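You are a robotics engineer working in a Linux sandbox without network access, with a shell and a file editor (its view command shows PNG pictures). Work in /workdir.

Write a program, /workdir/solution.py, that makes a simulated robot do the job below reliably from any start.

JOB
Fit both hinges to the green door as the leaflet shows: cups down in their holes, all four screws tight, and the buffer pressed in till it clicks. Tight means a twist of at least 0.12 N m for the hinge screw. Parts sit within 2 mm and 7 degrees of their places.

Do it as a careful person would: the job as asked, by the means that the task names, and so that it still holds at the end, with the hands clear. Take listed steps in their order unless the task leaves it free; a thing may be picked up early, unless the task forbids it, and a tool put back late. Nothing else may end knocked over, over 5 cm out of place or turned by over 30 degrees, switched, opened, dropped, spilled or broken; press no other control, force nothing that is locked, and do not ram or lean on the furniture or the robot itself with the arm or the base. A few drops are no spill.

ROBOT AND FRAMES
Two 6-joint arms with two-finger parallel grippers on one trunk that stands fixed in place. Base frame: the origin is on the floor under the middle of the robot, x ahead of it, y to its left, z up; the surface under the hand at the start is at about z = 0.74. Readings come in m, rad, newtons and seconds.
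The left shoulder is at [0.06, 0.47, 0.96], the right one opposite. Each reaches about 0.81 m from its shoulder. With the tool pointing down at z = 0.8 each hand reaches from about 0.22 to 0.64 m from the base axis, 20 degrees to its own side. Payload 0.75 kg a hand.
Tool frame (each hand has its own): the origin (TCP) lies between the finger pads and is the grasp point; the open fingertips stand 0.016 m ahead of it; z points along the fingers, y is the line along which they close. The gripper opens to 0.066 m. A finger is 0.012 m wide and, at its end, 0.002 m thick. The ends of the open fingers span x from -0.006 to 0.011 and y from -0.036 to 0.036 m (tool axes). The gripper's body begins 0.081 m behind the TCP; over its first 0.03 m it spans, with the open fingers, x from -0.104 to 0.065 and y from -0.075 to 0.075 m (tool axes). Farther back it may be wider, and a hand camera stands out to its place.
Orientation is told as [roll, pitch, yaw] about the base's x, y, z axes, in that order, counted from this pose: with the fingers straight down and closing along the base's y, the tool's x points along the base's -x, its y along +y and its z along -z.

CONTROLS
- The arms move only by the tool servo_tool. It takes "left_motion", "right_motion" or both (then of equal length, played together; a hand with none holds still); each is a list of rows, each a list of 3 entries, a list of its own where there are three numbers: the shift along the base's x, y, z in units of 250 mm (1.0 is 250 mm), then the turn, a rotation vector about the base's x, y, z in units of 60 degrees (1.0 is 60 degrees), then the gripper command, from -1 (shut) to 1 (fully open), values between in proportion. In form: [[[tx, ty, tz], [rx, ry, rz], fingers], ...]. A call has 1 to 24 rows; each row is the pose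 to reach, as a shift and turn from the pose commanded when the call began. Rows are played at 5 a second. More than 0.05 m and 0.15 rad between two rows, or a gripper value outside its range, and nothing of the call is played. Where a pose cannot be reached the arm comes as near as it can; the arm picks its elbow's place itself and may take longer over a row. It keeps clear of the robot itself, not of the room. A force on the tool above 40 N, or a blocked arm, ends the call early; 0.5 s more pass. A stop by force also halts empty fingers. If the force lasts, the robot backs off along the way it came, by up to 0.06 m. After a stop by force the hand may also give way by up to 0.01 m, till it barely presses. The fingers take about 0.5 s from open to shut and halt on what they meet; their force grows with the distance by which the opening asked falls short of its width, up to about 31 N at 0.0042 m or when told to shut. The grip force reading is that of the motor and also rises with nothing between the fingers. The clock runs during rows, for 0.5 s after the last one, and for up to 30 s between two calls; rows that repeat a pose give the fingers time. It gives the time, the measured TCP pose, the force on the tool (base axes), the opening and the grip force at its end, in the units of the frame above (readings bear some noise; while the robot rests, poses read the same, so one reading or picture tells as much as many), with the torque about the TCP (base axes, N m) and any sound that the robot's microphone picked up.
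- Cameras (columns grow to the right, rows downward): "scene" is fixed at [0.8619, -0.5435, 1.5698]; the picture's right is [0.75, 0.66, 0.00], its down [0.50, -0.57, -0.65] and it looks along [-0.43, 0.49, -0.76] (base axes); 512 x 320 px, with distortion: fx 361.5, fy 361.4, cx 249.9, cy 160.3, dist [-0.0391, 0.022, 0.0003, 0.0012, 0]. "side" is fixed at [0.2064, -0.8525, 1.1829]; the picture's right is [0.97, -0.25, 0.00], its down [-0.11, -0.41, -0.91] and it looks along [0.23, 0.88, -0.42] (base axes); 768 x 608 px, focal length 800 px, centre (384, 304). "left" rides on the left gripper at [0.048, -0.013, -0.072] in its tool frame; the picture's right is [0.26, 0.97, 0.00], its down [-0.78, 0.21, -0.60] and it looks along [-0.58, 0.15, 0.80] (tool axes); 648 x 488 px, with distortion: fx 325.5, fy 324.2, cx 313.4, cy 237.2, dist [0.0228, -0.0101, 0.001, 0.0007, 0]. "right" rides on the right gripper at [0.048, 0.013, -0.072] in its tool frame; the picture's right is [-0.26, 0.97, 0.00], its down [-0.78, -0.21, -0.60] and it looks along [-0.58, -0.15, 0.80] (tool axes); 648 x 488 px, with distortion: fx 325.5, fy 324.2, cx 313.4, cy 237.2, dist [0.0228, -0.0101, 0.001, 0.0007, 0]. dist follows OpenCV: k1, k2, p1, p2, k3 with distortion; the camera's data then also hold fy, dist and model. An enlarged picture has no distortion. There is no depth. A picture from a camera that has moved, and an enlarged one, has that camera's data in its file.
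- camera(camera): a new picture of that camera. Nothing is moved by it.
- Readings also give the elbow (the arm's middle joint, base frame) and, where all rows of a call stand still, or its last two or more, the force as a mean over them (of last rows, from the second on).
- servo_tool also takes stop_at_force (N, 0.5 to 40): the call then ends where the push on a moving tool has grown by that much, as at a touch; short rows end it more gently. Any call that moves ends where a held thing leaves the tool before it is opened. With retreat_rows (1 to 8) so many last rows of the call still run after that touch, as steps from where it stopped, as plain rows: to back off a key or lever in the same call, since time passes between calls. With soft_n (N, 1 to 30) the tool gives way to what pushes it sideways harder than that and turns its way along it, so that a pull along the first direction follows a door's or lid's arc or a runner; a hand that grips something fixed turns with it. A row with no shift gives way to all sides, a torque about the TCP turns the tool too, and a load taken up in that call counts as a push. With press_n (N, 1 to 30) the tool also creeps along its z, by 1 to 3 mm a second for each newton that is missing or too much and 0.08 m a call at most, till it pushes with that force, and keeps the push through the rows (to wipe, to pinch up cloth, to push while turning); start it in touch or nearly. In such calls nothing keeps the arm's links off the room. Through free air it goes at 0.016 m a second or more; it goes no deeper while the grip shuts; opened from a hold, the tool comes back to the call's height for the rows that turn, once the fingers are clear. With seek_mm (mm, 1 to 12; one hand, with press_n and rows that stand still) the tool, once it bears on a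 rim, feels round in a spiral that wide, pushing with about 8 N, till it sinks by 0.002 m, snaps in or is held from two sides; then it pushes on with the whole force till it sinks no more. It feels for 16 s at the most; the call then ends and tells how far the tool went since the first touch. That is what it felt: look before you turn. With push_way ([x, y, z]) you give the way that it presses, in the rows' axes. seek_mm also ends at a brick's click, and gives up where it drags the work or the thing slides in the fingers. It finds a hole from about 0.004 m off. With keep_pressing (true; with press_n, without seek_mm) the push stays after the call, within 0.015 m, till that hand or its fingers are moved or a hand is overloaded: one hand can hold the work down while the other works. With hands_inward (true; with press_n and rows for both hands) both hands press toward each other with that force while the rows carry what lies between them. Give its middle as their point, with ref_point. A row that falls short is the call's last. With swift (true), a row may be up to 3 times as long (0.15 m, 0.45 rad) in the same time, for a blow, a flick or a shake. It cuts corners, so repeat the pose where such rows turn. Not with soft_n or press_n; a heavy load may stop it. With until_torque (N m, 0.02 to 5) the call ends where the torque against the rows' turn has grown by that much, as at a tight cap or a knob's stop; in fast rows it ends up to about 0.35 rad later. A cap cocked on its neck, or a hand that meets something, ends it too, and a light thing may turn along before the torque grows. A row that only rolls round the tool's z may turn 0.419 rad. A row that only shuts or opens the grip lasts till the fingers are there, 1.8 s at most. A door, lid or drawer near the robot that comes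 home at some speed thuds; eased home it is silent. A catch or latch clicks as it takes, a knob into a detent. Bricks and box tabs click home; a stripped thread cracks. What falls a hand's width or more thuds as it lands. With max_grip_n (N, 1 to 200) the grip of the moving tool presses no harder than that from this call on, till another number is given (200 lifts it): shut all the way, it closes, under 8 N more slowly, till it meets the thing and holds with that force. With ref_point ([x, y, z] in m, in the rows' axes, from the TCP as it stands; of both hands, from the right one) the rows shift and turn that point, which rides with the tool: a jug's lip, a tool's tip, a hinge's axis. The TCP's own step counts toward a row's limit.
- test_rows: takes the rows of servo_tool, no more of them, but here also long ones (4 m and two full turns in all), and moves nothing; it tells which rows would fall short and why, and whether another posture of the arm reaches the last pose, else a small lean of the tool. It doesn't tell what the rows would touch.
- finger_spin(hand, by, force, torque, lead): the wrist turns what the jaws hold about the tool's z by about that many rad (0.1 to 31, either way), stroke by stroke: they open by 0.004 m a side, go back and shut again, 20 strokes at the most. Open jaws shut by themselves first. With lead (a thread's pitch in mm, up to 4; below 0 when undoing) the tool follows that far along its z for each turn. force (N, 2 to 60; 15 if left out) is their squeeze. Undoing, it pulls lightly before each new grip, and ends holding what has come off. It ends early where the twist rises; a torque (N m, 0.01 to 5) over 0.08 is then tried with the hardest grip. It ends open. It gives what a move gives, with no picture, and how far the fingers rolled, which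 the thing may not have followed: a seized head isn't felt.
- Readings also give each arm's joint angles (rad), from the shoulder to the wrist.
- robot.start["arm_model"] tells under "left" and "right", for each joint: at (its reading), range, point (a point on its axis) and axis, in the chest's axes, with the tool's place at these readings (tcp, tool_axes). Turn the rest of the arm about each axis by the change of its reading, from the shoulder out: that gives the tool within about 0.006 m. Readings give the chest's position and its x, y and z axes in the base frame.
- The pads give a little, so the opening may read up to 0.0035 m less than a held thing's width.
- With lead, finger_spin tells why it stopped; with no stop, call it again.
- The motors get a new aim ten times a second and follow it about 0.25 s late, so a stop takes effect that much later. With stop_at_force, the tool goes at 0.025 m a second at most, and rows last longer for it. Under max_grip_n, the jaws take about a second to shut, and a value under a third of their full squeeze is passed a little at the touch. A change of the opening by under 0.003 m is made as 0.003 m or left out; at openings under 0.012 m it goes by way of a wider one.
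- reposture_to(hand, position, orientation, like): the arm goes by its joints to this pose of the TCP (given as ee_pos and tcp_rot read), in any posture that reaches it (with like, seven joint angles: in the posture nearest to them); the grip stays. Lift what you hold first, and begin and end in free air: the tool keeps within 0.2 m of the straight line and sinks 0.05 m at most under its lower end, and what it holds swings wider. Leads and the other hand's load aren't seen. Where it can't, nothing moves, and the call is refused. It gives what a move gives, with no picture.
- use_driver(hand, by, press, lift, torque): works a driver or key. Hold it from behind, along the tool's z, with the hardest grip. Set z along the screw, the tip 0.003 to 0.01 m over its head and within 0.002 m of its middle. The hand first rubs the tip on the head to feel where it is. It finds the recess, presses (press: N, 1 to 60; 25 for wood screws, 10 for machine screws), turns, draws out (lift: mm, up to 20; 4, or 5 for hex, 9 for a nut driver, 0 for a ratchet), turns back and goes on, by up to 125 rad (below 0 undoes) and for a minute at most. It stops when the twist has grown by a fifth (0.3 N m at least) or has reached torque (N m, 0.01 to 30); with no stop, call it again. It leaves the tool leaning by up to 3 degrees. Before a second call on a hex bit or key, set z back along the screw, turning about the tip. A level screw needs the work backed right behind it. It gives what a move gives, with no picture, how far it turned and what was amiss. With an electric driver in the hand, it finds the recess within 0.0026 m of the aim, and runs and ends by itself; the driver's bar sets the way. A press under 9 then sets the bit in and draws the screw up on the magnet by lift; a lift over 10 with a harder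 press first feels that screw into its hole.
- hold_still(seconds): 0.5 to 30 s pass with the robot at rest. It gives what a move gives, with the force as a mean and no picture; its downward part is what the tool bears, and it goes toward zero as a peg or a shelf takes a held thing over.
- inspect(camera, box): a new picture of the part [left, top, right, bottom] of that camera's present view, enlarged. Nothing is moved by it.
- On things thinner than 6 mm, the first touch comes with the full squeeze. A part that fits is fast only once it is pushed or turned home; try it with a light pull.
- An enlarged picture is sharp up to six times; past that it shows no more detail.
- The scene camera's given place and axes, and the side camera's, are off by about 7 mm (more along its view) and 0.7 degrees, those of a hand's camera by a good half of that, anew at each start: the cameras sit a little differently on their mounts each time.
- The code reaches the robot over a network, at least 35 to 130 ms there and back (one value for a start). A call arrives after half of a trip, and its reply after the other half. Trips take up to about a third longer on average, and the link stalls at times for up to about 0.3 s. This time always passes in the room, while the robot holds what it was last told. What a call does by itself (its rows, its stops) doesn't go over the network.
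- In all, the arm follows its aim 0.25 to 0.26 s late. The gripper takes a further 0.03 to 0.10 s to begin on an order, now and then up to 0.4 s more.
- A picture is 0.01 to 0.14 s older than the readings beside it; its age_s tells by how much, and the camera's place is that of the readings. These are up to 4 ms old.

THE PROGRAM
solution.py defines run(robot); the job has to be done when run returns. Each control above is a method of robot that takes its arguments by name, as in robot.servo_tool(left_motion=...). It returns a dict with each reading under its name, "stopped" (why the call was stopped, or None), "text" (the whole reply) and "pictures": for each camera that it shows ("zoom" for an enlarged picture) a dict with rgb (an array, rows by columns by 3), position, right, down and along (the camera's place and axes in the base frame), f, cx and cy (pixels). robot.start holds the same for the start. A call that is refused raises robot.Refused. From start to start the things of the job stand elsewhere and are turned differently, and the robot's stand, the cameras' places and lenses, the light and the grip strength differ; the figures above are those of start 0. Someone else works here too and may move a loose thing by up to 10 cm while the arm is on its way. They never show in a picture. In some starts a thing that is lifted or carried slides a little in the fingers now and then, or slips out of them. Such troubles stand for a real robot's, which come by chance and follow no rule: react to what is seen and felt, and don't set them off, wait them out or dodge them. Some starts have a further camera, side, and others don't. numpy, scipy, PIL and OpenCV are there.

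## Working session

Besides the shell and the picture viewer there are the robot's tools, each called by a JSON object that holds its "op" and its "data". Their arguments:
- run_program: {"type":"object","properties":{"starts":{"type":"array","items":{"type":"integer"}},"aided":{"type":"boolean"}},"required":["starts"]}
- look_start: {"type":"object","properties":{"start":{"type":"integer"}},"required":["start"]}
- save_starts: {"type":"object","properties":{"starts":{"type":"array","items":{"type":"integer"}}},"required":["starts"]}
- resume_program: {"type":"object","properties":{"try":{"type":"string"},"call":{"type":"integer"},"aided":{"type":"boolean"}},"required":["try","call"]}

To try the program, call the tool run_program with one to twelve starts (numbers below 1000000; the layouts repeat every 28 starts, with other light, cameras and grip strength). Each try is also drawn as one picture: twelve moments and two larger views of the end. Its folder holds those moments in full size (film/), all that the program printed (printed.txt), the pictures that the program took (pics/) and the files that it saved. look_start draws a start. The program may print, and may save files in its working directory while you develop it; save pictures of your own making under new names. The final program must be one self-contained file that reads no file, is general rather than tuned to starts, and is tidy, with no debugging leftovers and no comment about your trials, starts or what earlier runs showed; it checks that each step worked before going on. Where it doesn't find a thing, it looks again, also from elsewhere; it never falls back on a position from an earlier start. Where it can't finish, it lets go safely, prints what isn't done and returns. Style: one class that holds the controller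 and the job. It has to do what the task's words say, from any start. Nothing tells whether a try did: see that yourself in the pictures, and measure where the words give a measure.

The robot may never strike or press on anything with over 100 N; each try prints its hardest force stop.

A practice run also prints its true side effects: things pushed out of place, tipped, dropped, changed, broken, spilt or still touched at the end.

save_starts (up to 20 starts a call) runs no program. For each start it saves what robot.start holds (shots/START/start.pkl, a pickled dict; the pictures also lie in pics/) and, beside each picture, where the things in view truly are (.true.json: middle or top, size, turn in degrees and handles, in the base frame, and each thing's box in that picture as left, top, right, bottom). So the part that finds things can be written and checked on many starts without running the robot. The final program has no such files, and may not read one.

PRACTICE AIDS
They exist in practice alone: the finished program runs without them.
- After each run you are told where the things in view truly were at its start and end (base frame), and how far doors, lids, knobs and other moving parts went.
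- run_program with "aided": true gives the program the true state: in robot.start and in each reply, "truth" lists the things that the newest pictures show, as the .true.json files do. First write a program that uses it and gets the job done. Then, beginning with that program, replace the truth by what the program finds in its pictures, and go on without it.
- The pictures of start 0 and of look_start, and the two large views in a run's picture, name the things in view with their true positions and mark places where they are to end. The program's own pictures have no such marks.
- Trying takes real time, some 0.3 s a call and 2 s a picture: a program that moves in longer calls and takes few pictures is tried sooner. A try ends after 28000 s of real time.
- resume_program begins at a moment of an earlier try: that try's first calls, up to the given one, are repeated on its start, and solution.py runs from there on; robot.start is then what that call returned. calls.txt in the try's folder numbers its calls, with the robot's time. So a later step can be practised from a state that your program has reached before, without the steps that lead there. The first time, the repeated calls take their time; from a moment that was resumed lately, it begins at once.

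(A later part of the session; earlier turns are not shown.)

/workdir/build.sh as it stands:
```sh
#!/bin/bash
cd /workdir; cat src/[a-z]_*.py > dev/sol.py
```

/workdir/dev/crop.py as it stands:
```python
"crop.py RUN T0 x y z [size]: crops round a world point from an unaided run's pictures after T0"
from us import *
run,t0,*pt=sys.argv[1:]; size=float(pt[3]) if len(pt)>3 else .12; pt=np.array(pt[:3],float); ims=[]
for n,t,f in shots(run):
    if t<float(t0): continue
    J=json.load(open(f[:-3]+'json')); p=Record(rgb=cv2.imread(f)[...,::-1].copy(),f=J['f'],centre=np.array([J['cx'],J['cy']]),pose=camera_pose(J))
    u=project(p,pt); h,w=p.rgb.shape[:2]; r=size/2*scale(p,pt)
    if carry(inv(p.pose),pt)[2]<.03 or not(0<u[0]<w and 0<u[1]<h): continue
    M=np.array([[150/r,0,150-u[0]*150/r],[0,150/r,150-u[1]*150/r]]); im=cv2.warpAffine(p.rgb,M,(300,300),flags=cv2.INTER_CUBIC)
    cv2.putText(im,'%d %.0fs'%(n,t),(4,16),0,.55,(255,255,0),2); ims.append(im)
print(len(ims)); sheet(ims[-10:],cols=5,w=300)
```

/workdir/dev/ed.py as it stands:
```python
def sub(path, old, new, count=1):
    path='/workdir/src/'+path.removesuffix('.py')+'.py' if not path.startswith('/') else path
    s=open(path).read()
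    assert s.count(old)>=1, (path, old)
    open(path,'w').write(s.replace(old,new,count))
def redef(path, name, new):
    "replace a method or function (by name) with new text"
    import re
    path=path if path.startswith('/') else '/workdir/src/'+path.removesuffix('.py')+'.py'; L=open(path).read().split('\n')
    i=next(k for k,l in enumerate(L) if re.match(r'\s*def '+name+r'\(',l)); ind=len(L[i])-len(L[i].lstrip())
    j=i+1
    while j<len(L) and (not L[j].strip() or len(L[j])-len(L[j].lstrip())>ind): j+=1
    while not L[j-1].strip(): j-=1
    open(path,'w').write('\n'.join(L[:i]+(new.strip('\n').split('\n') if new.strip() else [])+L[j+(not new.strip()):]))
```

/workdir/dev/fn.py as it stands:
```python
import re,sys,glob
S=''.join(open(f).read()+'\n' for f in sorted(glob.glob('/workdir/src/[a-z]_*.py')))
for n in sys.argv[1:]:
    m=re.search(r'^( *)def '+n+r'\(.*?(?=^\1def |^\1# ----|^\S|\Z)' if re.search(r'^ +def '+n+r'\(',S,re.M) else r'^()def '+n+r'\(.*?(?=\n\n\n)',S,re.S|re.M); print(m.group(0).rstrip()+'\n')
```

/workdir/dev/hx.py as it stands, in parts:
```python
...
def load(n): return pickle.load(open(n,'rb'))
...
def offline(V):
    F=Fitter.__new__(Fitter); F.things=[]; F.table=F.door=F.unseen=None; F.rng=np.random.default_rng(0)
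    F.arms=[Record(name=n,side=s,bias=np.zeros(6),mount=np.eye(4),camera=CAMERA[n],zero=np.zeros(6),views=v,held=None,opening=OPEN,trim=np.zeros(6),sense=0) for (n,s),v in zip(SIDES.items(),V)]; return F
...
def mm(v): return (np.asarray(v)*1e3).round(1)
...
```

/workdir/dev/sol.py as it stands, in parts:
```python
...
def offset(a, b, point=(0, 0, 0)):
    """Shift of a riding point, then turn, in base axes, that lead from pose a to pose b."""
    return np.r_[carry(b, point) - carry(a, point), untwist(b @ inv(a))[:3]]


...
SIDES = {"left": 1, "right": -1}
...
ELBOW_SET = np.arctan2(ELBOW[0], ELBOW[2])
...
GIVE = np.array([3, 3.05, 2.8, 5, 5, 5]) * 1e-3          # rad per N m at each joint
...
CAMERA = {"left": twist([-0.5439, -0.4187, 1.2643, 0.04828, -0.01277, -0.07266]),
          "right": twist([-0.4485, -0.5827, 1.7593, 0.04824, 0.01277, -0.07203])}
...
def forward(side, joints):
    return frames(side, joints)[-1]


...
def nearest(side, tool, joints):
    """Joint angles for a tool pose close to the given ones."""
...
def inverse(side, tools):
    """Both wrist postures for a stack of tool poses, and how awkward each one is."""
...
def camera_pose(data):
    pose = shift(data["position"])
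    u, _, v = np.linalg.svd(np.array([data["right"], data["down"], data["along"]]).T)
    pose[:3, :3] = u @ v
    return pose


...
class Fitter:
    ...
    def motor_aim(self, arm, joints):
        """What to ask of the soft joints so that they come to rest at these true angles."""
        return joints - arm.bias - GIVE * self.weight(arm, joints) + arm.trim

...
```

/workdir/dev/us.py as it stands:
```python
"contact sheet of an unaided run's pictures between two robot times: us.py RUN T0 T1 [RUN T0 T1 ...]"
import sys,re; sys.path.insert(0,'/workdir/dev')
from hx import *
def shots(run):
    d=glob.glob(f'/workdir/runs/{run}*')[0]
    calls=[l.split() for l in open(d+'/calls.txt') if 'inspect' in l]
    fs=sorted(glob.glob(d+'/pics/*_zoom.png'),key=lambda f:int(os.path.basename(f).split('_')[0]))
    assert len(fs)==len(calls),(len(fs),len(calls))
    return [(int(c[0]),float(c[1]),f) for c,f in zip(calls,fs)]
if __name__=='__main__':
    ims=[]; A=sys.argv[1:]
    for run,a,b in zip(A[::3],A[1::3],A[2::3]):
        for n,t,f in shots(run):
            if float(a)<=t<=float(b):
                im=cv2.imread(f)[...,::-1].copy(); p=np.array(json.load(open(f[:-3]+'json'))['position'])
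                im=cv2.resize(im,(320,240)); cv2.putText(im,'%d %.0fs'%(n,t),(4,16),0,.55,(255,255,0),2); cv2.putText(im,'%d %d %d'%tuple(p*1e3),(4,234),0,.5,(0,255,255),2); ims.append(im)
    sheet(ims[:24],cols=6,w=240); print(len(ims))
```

View /workdir/tmp/a.png

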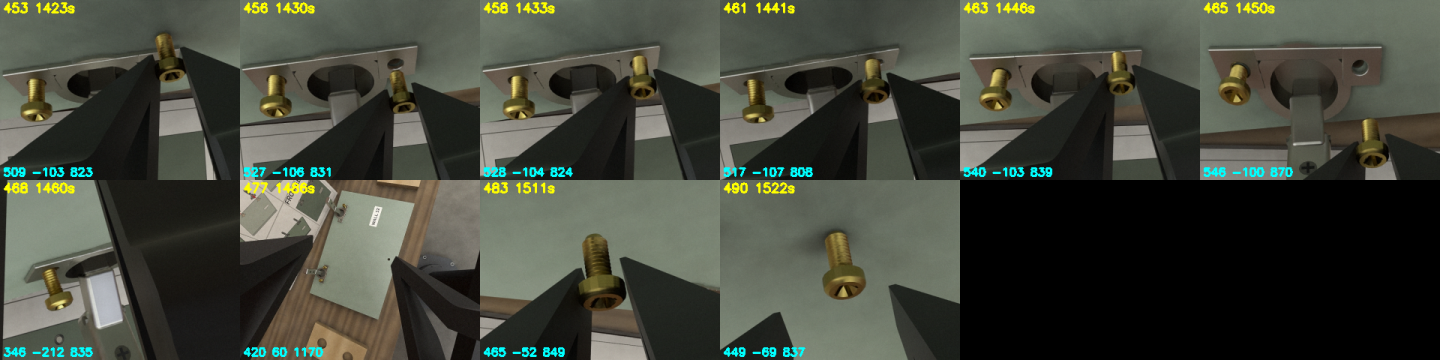

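```bash
cd /workdir && python dev/fn.py stand feel_for_mouth tip_over close_up bring sight_door vantage
```

```text
    def stand(self, kind, hole):
        """Stand a screw or the buffer upright in the mouth of its hole."""
        thing = self.next_part(kind, hole)
        if not (thing.lost or self.holder(thing)) and norm((thing.pose - self.door.pose @ hole)[:2, 3]) < 0.012:
            thing.seat = hole                             # it was found so near that it may stand there after all
            self.look_again(thing)
            if thing.seat is not None:
                return
        arm, pose = self.bring(thing, lambda: rolled(self.door.pose @ hole), kind.lift, 0.012)
        seat = inv(self.door.pose) @ pose
        self.sight_door(arm, pose[:3, 3], 0.012)
        try:
            entered = self.feel_for_mouth(arm, hole, seat)
        finally:
            if not arm.held:
                thing.seat = hole
        if not entered:
            self.rise(arm, kind.lift)
            self.set_aside(arm)
            raise RuntimeError(f"the {kind.name} does not find its hole")
        self.let_go(arm)
        thing.seat = hole
        thing.lost = not self.stands(arm, thing)

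    def feel_for_mouth(self, arm, hole, seat):
        """Dab the held thing's tip at a hole; returns whether it is seen to have entered."""
        def goal(aside):
            return shift(aside) @ self.door.pose @ seat @ inv(arm.grip.hold), arm.grip.hold[:3, 3]

        kind, first, bare = arm.held.kind, arm.grip.hold, -0.019 * np.sign(hole[0, 3]) * self.door.pose[:3, 0]
        self.line(arm, goal(bare + 0.012 * UP)[0])
        self.settle(arm, *goal(bare + 0.006 * UP), tries=2)
        self.dab(arm, *goal(bare), deep=0.003)
        self.tip_over(arm, hole)
        level, aligned, caught, unseen_tips = self.door.pose[2, 3], None, UP, 0
        for aside in search(0.001, 0.002):
            pivoted = angle_between(first if aligned is None else aligned, arm.grip.hold)
            if pivoted < 20 * DEG and (aligned is None or pivoted > 5 * DEG):
                self.settle(arm, *goal(0.005 * UP), tries=2)
                self.tip_over(arm, hole, level)
                aligned = arm.grip.hold
            if self.door.lost:
                raise RuntimeError("the hole is not where it was")
            eye = self.eye_over(hole)
            if pivoted > 20 * DEG or unseen_tips > 2 or not arm.grip.fine or norm(eye) > 0.0026:
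                break
            self.dab(arm, *goal(0.6 * eye + aside), deep=kind.sink)
            for pressed in (False, True):
                tip, eye = self.tip_over(arm, hole, level), self.eye_over(hole)
                if tip is None or self.door.lost or tip[2] < kind.mouth[0]:
                    unseen_tips += 1
                    break
                inside = tip[2] < kind.mouth[1]
                leeway = 0.003 if norm(tip - caught) < 0.0007 else 0.0013 + 2.5 * max(-tip[2], 0)
                if inside and norm(eye) < 0.0022 and norm(tip[:2]) < leeway:
                    return True
                caught = tip if inside else UP            # if the next dab leaves it there, the hole holds it
                if inside or pressed or not arm.grip.fine or norm((tip - eye)[:2]) > 0.0013:
                    break
                self.press_on(arm, tip[2] + kind.sink)
        return False

    def tip_over(self, arm, hole, level=None):
        """Where the held thing's tip is from a hole, by one picture of both; None if the tip is not seen.

        A slanting view cannot tell near from high, so either the door's level is given or the tip rests on the door.
        """
        picture = self.close_up(arm, hole)
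        seen = self.check_hold(arm, picture)
        tip, sight = (picture.tool @ arm.grip.hold)[:3, 3], (self.door.pose @ hole - picture.pose)[:3, 3]
        level = np.clip(tip[2], TABLE + BOARD - 0.004, TABLE + BOARD + 0.004) if level is None else level
        self.move_door(shift(sight * (level - self.door.pose[2, 3]) / sight[2]) @ self.door.pose)
        place = carry(self.door.pose, hole[:3, 3])
        if arm.held.kind is BUFFER:                       # close by, it hides its hole
            found = self.fit_hole(picture, [(BUFFER, picture.tool @ arm.grip.hold)]) or norm(tip - place) < 0.012
        else:
            found = any(self.fit_door(picture, place, loose, level=level) for loose in (0.5, 2.0))
        self.door.lost = not found
        return tip - carry(self.door.pose, hole[:3, 3]) if seen else None

    def close_up(self, arm, hole):
        """A picture of a hole and of all the flange that lies on it."""
        cup = min((cup[:3, 3] for cup in CUPS + [BUFFER_HOLE]), key=lambda middle: norm(middle - hole[:3, 3]))
        return self.picture(arm, carry(self.door.pose, 0.3 * hole[:3, 3] + 0.7 * cup) + 0.008 * UP, 0.075)

    def bring(self, thing, targets, lift, radius=0):
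        """Carry a thing to just over one of some poses, laying it down and taking it anew as needed.

        With a radius, it stops where the camera has that much of the door round the place in sight.
        """
        for _ in range(12):
            arm = self.holder(thing)
            if not arm:
                self.prepare(thing)
                self.take(thing, self.prospects(thing, targets(), lift)[2])
                continue
            cost, pose, joints = self.choose_pose(arm, targets(), lift, 0 if arm.grip.fine else np.inf)
            if cost > REGRIP:
                places, from_place, _ = self.prospects(thing, targets(), lift)
                detour = self.choose_pose(arm, places, thing.kind.lift, from_place)[0]
                if detour <= cost:
                    self.set_down(arm, places, from_place if np.isfinite(detour) else 0)
                    continue
            if self.carry_to(arm, self.vantage(arm, joints, pose[:3, 3], radius) if radius else joints):
                thing.tried = []
                return arm, pose
        raise RuntimeError(f"the {thing.kind.name} does not come into a grip that serves")

    def sight_door(self, arm, place, radius):
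        """With a thing in hand, see just where a place on the door is."""
        picture = self.picture(arm, place, 0.05 + 3 * radius)
        if not (self.fit_door(picture, place) or self.fit_door(picture, place, 2.5)):
            self.door.lost = True
            for hinge in self.fitted(HINGE):              # or else a loose hinge there has been knocked out
                if norm(hinge.pose[:3, 3] - place) < 0.04:
                    hinge.lost = not any(screw and screw.fast for screw in self.screws_in(hinge.seat))
            raise RuntimeError("the door is not where it was")

    def vantage(self, arm, posture, place, radius):
        """A posture near a given one in which neither the hand nor its load hides a place on the door."""
        here = forward(arm.side, posture)
        steps = np.array([[0, 0, 0]] + [carry(rz(angle), [far, 0, up]) for far in (0.03, 0.06, 0.09, 0.12)
                                        for up in (0, 0.02) for angle in circle(12)])
        tools = np.array([[shift(step) @ here, here] for step in steps])
        joints, cost = self.postures(arm, tools, self.balls(arm), self.obstacles(), near=posture)
        cost[abs(joints[:, 1] - posture).max(1) > 0.5] = np.inf
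        screens = finger_solids(np.eye(4), arm.grip.width) + solids(arm.held.kind, arm.grip.hold)
        camera, ring = arm.mount @ arm.camera, place + lathe((radius / MM, 0), sides=8)
        for i, tool in enumerate(tools[:, 0]):
            points = carry(inv(tool), ring)
            x, y, z = carry(inv(camera), points).T
            out_of_sight = hidden(points, camera[:3, 3], screens) | (abs(x) > 0.85 * z) | (abs(y) > 0.65 * z)
            cost[i] += 10 * norm(steps[i]) + 4 * out_of_sight.mean()
        return joints[cost.argmin(), 0] if cost.argmin() else posture
```

```bash
cd /workdir/dev && cat > t61.py <<'EOF'
from us import *
run,t0,t1=sys.argv[1],float(sys.argv[2]),float(sys.argv[3])
for n,t,f in shots(run):
    if not t0<t<t1: continue
    J=json.load(open(f[:-3]+'json')); P=camera_pose(J)
    z=np.array(J['along'])
    print(n,t,mm(P[:3,3]).round(),[k for k in J if k not in('position','right','down','along','f','cx','cy')],z.round(2))
EOF
python t61.py 078_start1075 1400 1490; cd ..; python dev/fn.py picture snapshot place_picture; for s in 1064 1065 1068 1071 1072; do tail -1 runs/078_start$s/printed.txt; ls runs/078_start$s/pics | wc -l; ls -l --time-style=+%T runs/078_start$s/pics | awk '{print $6}' | sort | tail -1; done
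```

```text
447 1411.5 [ 529. -110.  857.] ['age_s'] [ 0.91  0.07 -0.41]
448 1411.9 [ 529. -110.  857.] ['age_s'] [ 0.91  0.07 -0.41]
453 1423.3 [ 509. -104.  824.] ['age_s'] [ 0.91  0.05 -0.41]
456 1429.6 [ 527. -106.  831.] ['age_s'] [ 0.91  0.05 -0.42]
458 1433.4 [ 528. -105.  825.] ['age_s'] [ 0.91  0.05 -0.42]
461 1440.8 [ 517. -108.  808.] ['age_s'] [ 0.97  0.04 -0.24]
463 1445.9 [ 541. -103.  840.] ['age_s'] [ 0.8   0.07 -0.6 ]
465 1449.9 [ 546. -100.  870.] ['age_s'] [ 0.82  0.05 -0.57]
468 1459.5 [ 346. -213.  836.] ['age_s'] [ 0.89  0.21 -0.4 ]
477 1485.7 [ 420.   61. 1170.] ['age_s'] [ 0.22  0.   -0.98]
    def picture(self, arm, point=None, size=None):
        """A picture from a hand's camera, enlarged to a field of some size round a point."""
        rows, columns = arm.lens["rgb"].shape[:2]
        width, middle = columns, np.array([columns, rows]) / 2
        if point is not None:
            x, y, z = carry(inv(self.tool(arm) @ arm.mount @ arm.camera), point)
            if z < 0.02:
                raise RuntimeError("the place to be seen is not before the camera")
            middle = np.array([x, y]) / z * arm.lens["f"] + [arm.lens["cx"], arm.lens["cy"]]
            width = np.clip(arm.lens["f"] * size / z * columns / rows, columns / 6, columns)
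        span = np.array([width, width * rows / columns])
        corner = np.clip(middle - span / 2, 0, [columns, rows] - span)
        picture = self.snapshot(arm.name, np.r_[corner, corner + span])
        read = picture.pose @ inv(arm.camera)
        arm.zero = arm.zero + 0.15 * np.clip(offset(self.read_pose(arm), read), -0.0015, 0.0015)
        picture.read = nearest(arm.side, read, self.joints(arm) - arm.bias)
        picture.opening, picture.tint = self.width(arm) + (0.002 if arm.held else 0), arm.tint
        return self.place_picture(arm, picture)

    def snapshot(self, camera, box):
        data = self.call("inspect", camera=camera, box=box.astype(int).tolist())["pictures"]["zoom"]
        return Record(rgb=np.asarray(data["rgb"]), f=data["f"], centre=np.array([data["cx"], data["cy"]]),
                      pose=camera_pose(data), blinds=[], cache={})

    def place_picture(self, arm, picture):
        picture.tool = forward(arm.side, picture.read + arm.bias)
        picture.pose = picture.tool @ arm.mount @ arm.camera
        picture.blinds = finger_solids(picture.tool, picture.opening)
        return picture

0 s: find the parts and the tools
42
00:00:00
0 s: find the parts and the tools
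42
00:00:00
0 s: find the parts and the tools
42
00:00:00
0 s: find the parts and the tools
42
00:00:00
0 s: find the parts and the tools
38
00:00:00
```

```bash
cd /workdir/dev && cat > t61.py <<'EOF'
from us import *
run,t0,t1,name=sys.argv[1],float(sys.argv[2]),float(sys.argv[3]),sys.argv[4]
for n,t,f in shots(run):
    if not t0<t<t1: continue
    J=json.load(open(f[:-3]+'json')); P=camera_pose(J); T=P@inv(CAMERA[name])
    q,c=inverse(SIDES[name],T[None])
    print(n,t,'tcp',mm(T[:3,3]).round(),'z',T[:3,2].round(2),'q',q[0,0].round(2),q[1,0,3:].round(2))
EOF
python t61.py 078_start1075 1400 1490 right; echo; python t61.py 075_start1077 770 850 right
```

```text
447 1411.5 tcp [ 607. -103.  818.] z [ 0.48  0.2  -0.86] q [ 0.63  0.93  0.99 -0.19  0.7   0.58] [ 2.95 -0.7  -2.56]
448 1411.9 tcp [ 607. -103.  818.] z [ 0.48  0.2  -0.86] q [ 0.63  0.93  0.99 -0.19  0.69  0.58] [ 2.95 -0.69 -2.56]
453 1423.3 tcp [588. -98. 786.] z [ 0.49  0.19 -0.85] q [ 0.66  0.94  1.1  -0.27  0.6   0.7 ] [ 2.87 -0.6  -2.44]
456 1429.6 tcp [ 605. -101.  792.] z [ 0.48  0.18 -0.86] q [ 0.64  0.98  0.98 -0.22  0.67  0.63] [ 2.92 -0.67 -2.51]
458 1433.4 tcp [ 606. -100.  785.] z [ 0.48  0.19 -0.86] q [ 0.64  1.    0.97 -0.21  0.66  0.63] [ 2.93 -0.66 -2.51]
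461 1440.8 tcp [ 601. -104.  784.] z [ 0.63  0.18 -0.76] q [ 0.67  0.93  1.2  -0.66  0.42  1.06] [ 2.48 -0.42 -2.09]
463 1445.9 tcp [609. -97. 785.] z [ 0.28  0.17 -0.94] q [ 0.6   1.19  0.51 -0.03  1.1   0.44] [ 3.11 -1.1  -2.7 ]
465 1449.9 tcp [616. -95. 818.] z [ 0.32  0.15 -0.94] q [ 0.61  1.22  0.36 -0.07  1.21  0.46] [ 3.07 -1.21 -2.69]
468 1459.5 tcp [ 423. -194.  798.] z [ 0.44  0.34 -0.83] q [ 0.65  0.41  2.13  0.7   0.01 -0.28] [-2.44 -0.01  2.86]
477 1485.7 tcp [ 440.   58. 1085.] z [ 0.33 -0.57 -0.75] q [ 1.12  1.01  0.2  -0.77  2.23 -1.31] [ 2.37 -2.23  1.83]

300 775.9 tcp [ 599. -147.  811.] z [ 0.37  0.49 -0.79] q [ 0.45  0.82  1.29  0.6   0.51 -0.71] [-2.54 -0.51  2.43]
301 776.1 tcp [ 599. -147.  811.] z [ 0.37  0.49 -0.79] q [ 0.45  0.82  1.29  0.6   0.51 -0.71] [-2.54 -0.51  2.43]
306 786.6 tcp [ 587. -145.  786.] z [ 0.41  0.49 -0.77] q [ 0.47  0.82  1.4   0.76  0.36 -0.88] [-2.38 -0.36  2.26]
309 792.5 tcp [ 598. -147.  790.] z [ 0.41  0.48 -0.78] q [ 0.46  0.84  1.34  0.69  0.41 -0.82] [-2.45 -0.41  2.33]
314 802.0 tcp [ 602. -149.  818.] z [ 0.42  0.49 -0.76] q [ 0.45  0.79  1.34  0.65  0.44 -0.78] [-2.49 -0.44  2.36]
316 806.7 tcp [ 599. -148.  819.] z [ 0.33  0.34 -0.88] q [ 0.49  0.84  1.15  0.22  0.69 -0.38] [-2.92 -0.69  2.76]
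317 806.9 tcp [ 599. -148.  819.] z [ 0.33  0.34 -0.88] q [ 0.49  0.84  1.15  0.22  0.69 -0.38] [-2.92 -0.69  2.76]
322 817.9 tcp [ 580. -140.  786.] z [ 0.35  0.33 -0.88] q [ 0.53  0.84  1.27  0.21  0.55 -0.37] [-2.93 -0.55  2.77]
325 825.7 tcp [ 594. -141.  789.] z [ 0.35  0.34 -0.87] q [ 0.51  0.88  1.19  0.23  0.59 -0.4 ] [-2.91 -0.59  2.75]
330 839.8 tcp [ 400. -145.  802.] z [ 0.51 -0.52 -0.69] q [ 1.06  0.8   1.45 -0.81  1.3  -0.86] [ 2.33 -1.3   2.28]
```

```bash
cd /workdir/dev && cat > t62.py <<'EOF'
from hx import *
B=[];D=[];M=[]
for f in sorted(glob.glob('/workdir/runs/06[2-9]*/state.pkl')+glob.glob('/workdir/runs/073*/state.pkl')):
    S=load(f); prev={}
    for d in S.dabs:
        name,goal,q,n=d[0],d[1],d[8],d[10]; j=nearest(SIDES[name],goal,q)
        B.append(j[2]-ELBOW_SET); M.append(norm(d[6]))
        if name in prev and n-prev[name][1]<=2: D.append(abs(nearest(SIDES[name],goal,prev[name][0])-prev[name][0]).max())
        prev[name]=q,n
B,D,M=map(np.array,(B,D,M)); print(len(B),'bend',np.percentile(B,[0,.1,.5,1,5,50]),'step',np.percentile(D,[50,95,99,99.9,100]))
for lo,hi in((0,.2),(.2,.3),(.3,.4),(.4,.5),(.5,.7),(.7,3)):
    k=(B>lo)&(B<=hi); print(lo,hi,k.sum(),k.any() and mm(np.percentile(M[k],[50,90,100])))
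EOF
python t62.py; cd ..; grep -n "nearest(" src/*.py; python dev/fn.py slide_door drive free_bit | head -95
```

```text
5938 bend [-15.34   0.12   0.49   0.52   0.69   1.05] step [0.01 0.09 0.16 0.78 0.99]
0 0.2 4 [13.  23.4 25.1]
0.2 0.3 0 False
0.3 0.4 1 [15.6 15.6 15.6]
0.4 0.5 34 [2.1 3.9 6. ]
0.5 0.7 275 [1.9 4.1 9.2]
0.7 3 5619 [ 1.7  3.7 34. ]
src/a_geometry.py:147:def nearest(side, tool, joints):
src/d_motion.py:69:        return nearest(arm.side, arm.command, self.joints(arm) - arm.bias)
src/d_motion.py:123:            path.append(nearest(arm.side, pose, path[-1]))
src/d_motion.py:197:        joints = nearest(arm.side, goal, self.joints(arm))
src/d_motion.py:242:        joints = nearest(arm.side, goal, self.joints(arm))
src/d_motion.py:256:        step = nearest(arm.side, goal, joints) - joints
src/e_look.py:23:        picture.read = nearest(arm.side, read, self.joints(arm) - arm.bias)
    def slide_door(self, misfit):
        """Push the door, in a hole or at an edge, to where some misfit of its shift is gone."""
        self.prepare(self.door)
        push, way = self.choose_push(misfit)
        for thing in self.in_the_way(way):
            if thing.kind in (HINGE, SCREW, BUFFER):
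                self.clear_away(thing)
        start, place = self.door.pose[:3, 3].copy(), carry(self.door.pose, push.at)
        stroke = way * (1 + (0.004 if push.hook else 0.012) / norm(way))
        arm, goal, point = self.touch(place, stroke, push.hook)
        self.line(arm, shift(0, 0, 0.018) @ goal)
        self.settle(arm, shift(0, 0, 0.018) @ goal, point, tries=2)
        if push.hook and self.fit_door(self.picture(arm, place, 0.09), place):
            goal = shift(carry(self.door.pose, push.at) - place) @ goal
        self.door.lost = True
        if self.dab(arm, goal, point, gain=0)[2] < 0.005 or push.hook:
            self.plough(arm, goal, point, stroke, 8 * push.hook)
            self.move_door(shift(way) @ self.door.pose)
        self.rise(arm, 0.04)
        self.find_door()
        self.drawn += self.door.pose[:3, 3] - start
        if norm(self.door.pose[:3, 3] - start) < 0.3 * norm(way):
            raise RuntimeError("the door does not slide")

    def drive(self, hole):
        """Run a standing screw in with the electric driver until it is tight."""
        screw = self.part_in(hole)
        arm, pose = self.bring(self.driver, lambda: rolled(shift(carry(screw.pose, RECESS) - 0.006 * UP)), DRAW)

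        def goal(height):
            driver = shift(carry(screw.pose, RECESS) + height * UP) @ rz(heading(pose))
            return driver @ inv(arm.grip.hold), arm.grip.hold[:3, 3]

        self.line(arm, goal(0.025)[0])
        self.settle(arm, *goal(0.018), tries=2)
        self.check_hold(arm)
        if not self.aim_bit(arm, screw):                  # the driver itself may hide the head
            self.rise(arm, DRAW - 0.018)
            self.travel(arm, self.vantage(arm, self.joints(arm), screw.pose[:3, 3], 0.012))
            self.sight_door(arm, screw.pose[:3, 3], 0.012)
            if not self.stands(arm, screw):
                screw.lost = True
                raise RuntimeError("the screw is not seen under the bit")
            self.line(arm, goal(DRAW)[0])
            self.line(arm, goal(0.02)[0])
        self.settle(arm, *goal(0.009), tries=2)
        self.aim_bit(arm, screw)
        for tried in range(8):
            miss = self.dab(arm, *goal(0), deep=0.003)
            if miss[2] < 0.0013 + 0.0004 * tried and norm(miss[:2]) < 0.002:
                break
            if tried % 2:
                self.settle(arm, *goal(0.009), tries=1)
                screw.lost = not self.aim_bit(arm, screw)
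            if screw.lost or tried == 7:
                raise RuntimeError("the bit does not find the screw's recess")
        screw.pushed = True
        bottom, still = (self.door.pose @ hole)[2, 3] + TIGHT + RECESS[2], 0
        self.heard.discard("click")
        for force in np.minimum(np.arange(14, 70, 4), 30):
            still = (still + 1) * (self.bear_down(arm, *goal(0), force) < 0.0004)
            slid = norm(offset(goal(0)[0], self.tool(arm), arm.grip.hold[:3, 3])[:2]) > 0.009
            if "click" in self.heard or slid or force == 30 and still >= 3:
                break
        left = carry(self.tool(arm), arm.grip.hold[:3, 3])[2] - bottom
        screw.pose = self.door.pose @ hole @ shift(0, 0, TIGHT + max(left, 0))
        screw.fast = "click" in self.heard and left < 0.002
        screw.lost = not screw.fast
        self.bear_down(arm, *goal(0), 0)
        self.free_bit(arm)
        if not screw.fast:
            raise RuntimeError("the screw has not gone down")

    def free_bit(self, arm):
        """Draw the bit out of a screw's head, too gently to lift the door; it is eased to and fro where it binds."""
        here, point = self.tool(arm), arm.grip.hold[:3, 3]
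        tip, aside = carry(here, point), 0 * UP
        for tried, angle in enumerate((1.5, 3, 0, 4.5, -1.5, 6, -3) * 2):
            self.push(arm, shift(tip + aside) @ rz(angle * DEG) @ shift(-tip) @ here, point, -22 if tried else -20)
            moved = carry(self.tool(arm), point) - tip
            if moved[2] > 0.0125:
                return self.rise(arm, DRAW - moved[2])
            aside = np.clip(aside - 0.7 * moved * LEVEL, -0.008, 0.008)
        raise RuntimeError("the bit sticks in the screw")
```

```bash
cd /workdir && cat > tmp/e1.py <<'EOF'
import sys; sys.path.insert(0,'/workdir/dev')
from ed import sub
sub('d_motion', '''    def dab(self, arm, goal, point''', '''    def close_by(self, arm, pose, bend=0.1):
        """Joint angles for a tool pose near the present one; the elbow has to stay bent by so much."""
        joints = nearest(arm.side, pose, self.joints(arm))
        if (norm(offset(forward(arm.side, joints), pose)) > 0.002 or abs(joints - self.joints(arm)).max() > 1.2
                or joints[2] < ELBOW_SET + bend):
            raise RuntimeError(f"a short move is out of the {arm.name} arm's reach")
        return joints

    def dab(self, arm, goal, point''')
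sub('d_motion', '''        joints = nearest(arm.side, goal, self.joints(arm))
        weights = np.repeat([1, 0.05], 3)''', '''        joints = self.close_by(arm, goal, 0.3)
        weights = np.repeat([1, 0.05], 3)''')
sub('d_motion', '''        joints = nearest(arm.side, goal, self.joints(arm))
        aim = self.motor_aim(arm, joints) - GIVE''', '''        joints = self.close_by(arm, goal)
        aim = self.motor_aim(arm, joints) - GIVE''')
sub('d_motion', "step = nearest(arm.side, goal, joints) - joints", "step = self.close_by(arm, goal) - joints")
EOF
python tmp/e1.py && ./build.sh && awk 'length>120' dev/sol.py; diff versions/v5.py dev/sol.py; cd dev && cat > t63.py <<'EOF'
from hx import *
n_all=n_bad=0
for f in sorted(glob.glob('/workdir/runs/06[2-9]*/state.pkl')+glob.glob('/workdir/runs/073*/state.pkl')):
    S=load(f); prev={}; F=offline([[],[]])
    for d in S.dabs:
        name,goal,q,n=d[0],d[1],d[8],d[10]; q0=prev[name][0] if name in prev and n-prev[name][1]<=2 else q
        F.joints=lambda a:q0; n_all+=1
        try: F.close_by(F.arms[name=='right'],goal,.3)
        except RuntimeError: n_bad+=1; print(f[14:-10],n,d[9],'miss',mm(d[6]))
        prev[name]=q,n
print(n_bad,n_all)
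EOF
python t63.py; python crop.py 078_start1069 1660 .607 .114 .765 .14
```

```text
1134a1135,1142
>     def close_by(self, arm, pose, bend=0.1):
>         """Joint angles for a tool pose near the present one; the elbow has to stay bent by so much."""
>         joints = nearest(arm.side, pose, self.joints(arm))
>         if (norm(offset(forward(arm.side, joints), pose)) > 0.002 or abs(joints - self.joints(arm)).max() > 1.2
>                 or joints[2] < ELBOW_SET + bend):
>             raise RuntimeError(f"a short move is out of the {arm.name} arm's reach")
>         return joints
> 
1141c1149
<         joints = nearest(arm.side, goal, self.joints(arm))
---
>         joints = self.close_by(arm, goal, 0.3)
1186c1194
<         joints = nearest(arm.side, goal, self.joints(arm))
---
>         joints = self.close_by(arm, goal)
1200c1208
<         step = nearest(arm.side, goal, joints) - joints
---
>         step = self.close_by(arm, goal) - joints
065_start233 210 screw miss [-12.1   8.3  -7.1]
065_start233 211 screw miss [-4.2  3.7  3.8]
066_start252 245 screw miss [-20.1  14.8  -2.4]
066_start252 246 screw miss [-5.3  1.9 -2.8]
066_start252 248 screw miss [-15.4  11.7  -1.3]
066_start252 250 screw miss [-28.9  21.5   1.8]
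066_start252 252 screw miss [-12.9   8.7   0.2]
066_start252 254 screw miss [-3.5  1.5 -0.4]
066_start252 256 screw miss [-14.6   9.1   0.5]
066_start252 258 screw miss [-14.9   6.6   4. ]
066_start252 260 screw miss [-74.2  59.7   1.5]
11 5938
2
```

View /workdir/tmp/a.png

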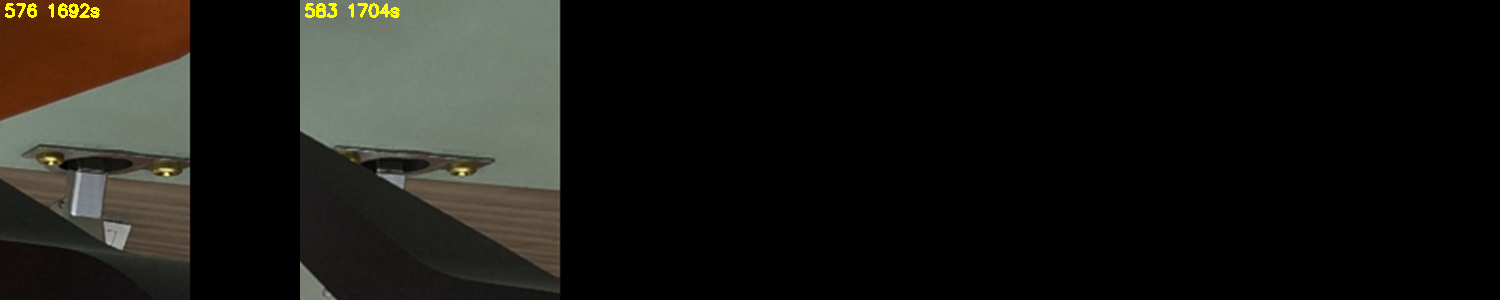

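```bash
cd /workdir && ./build.sh && cp dev/sol.py solution.py && cp dev/sol.py versions/v6.py && python -c "import solution"
```

```text
(no output)
```

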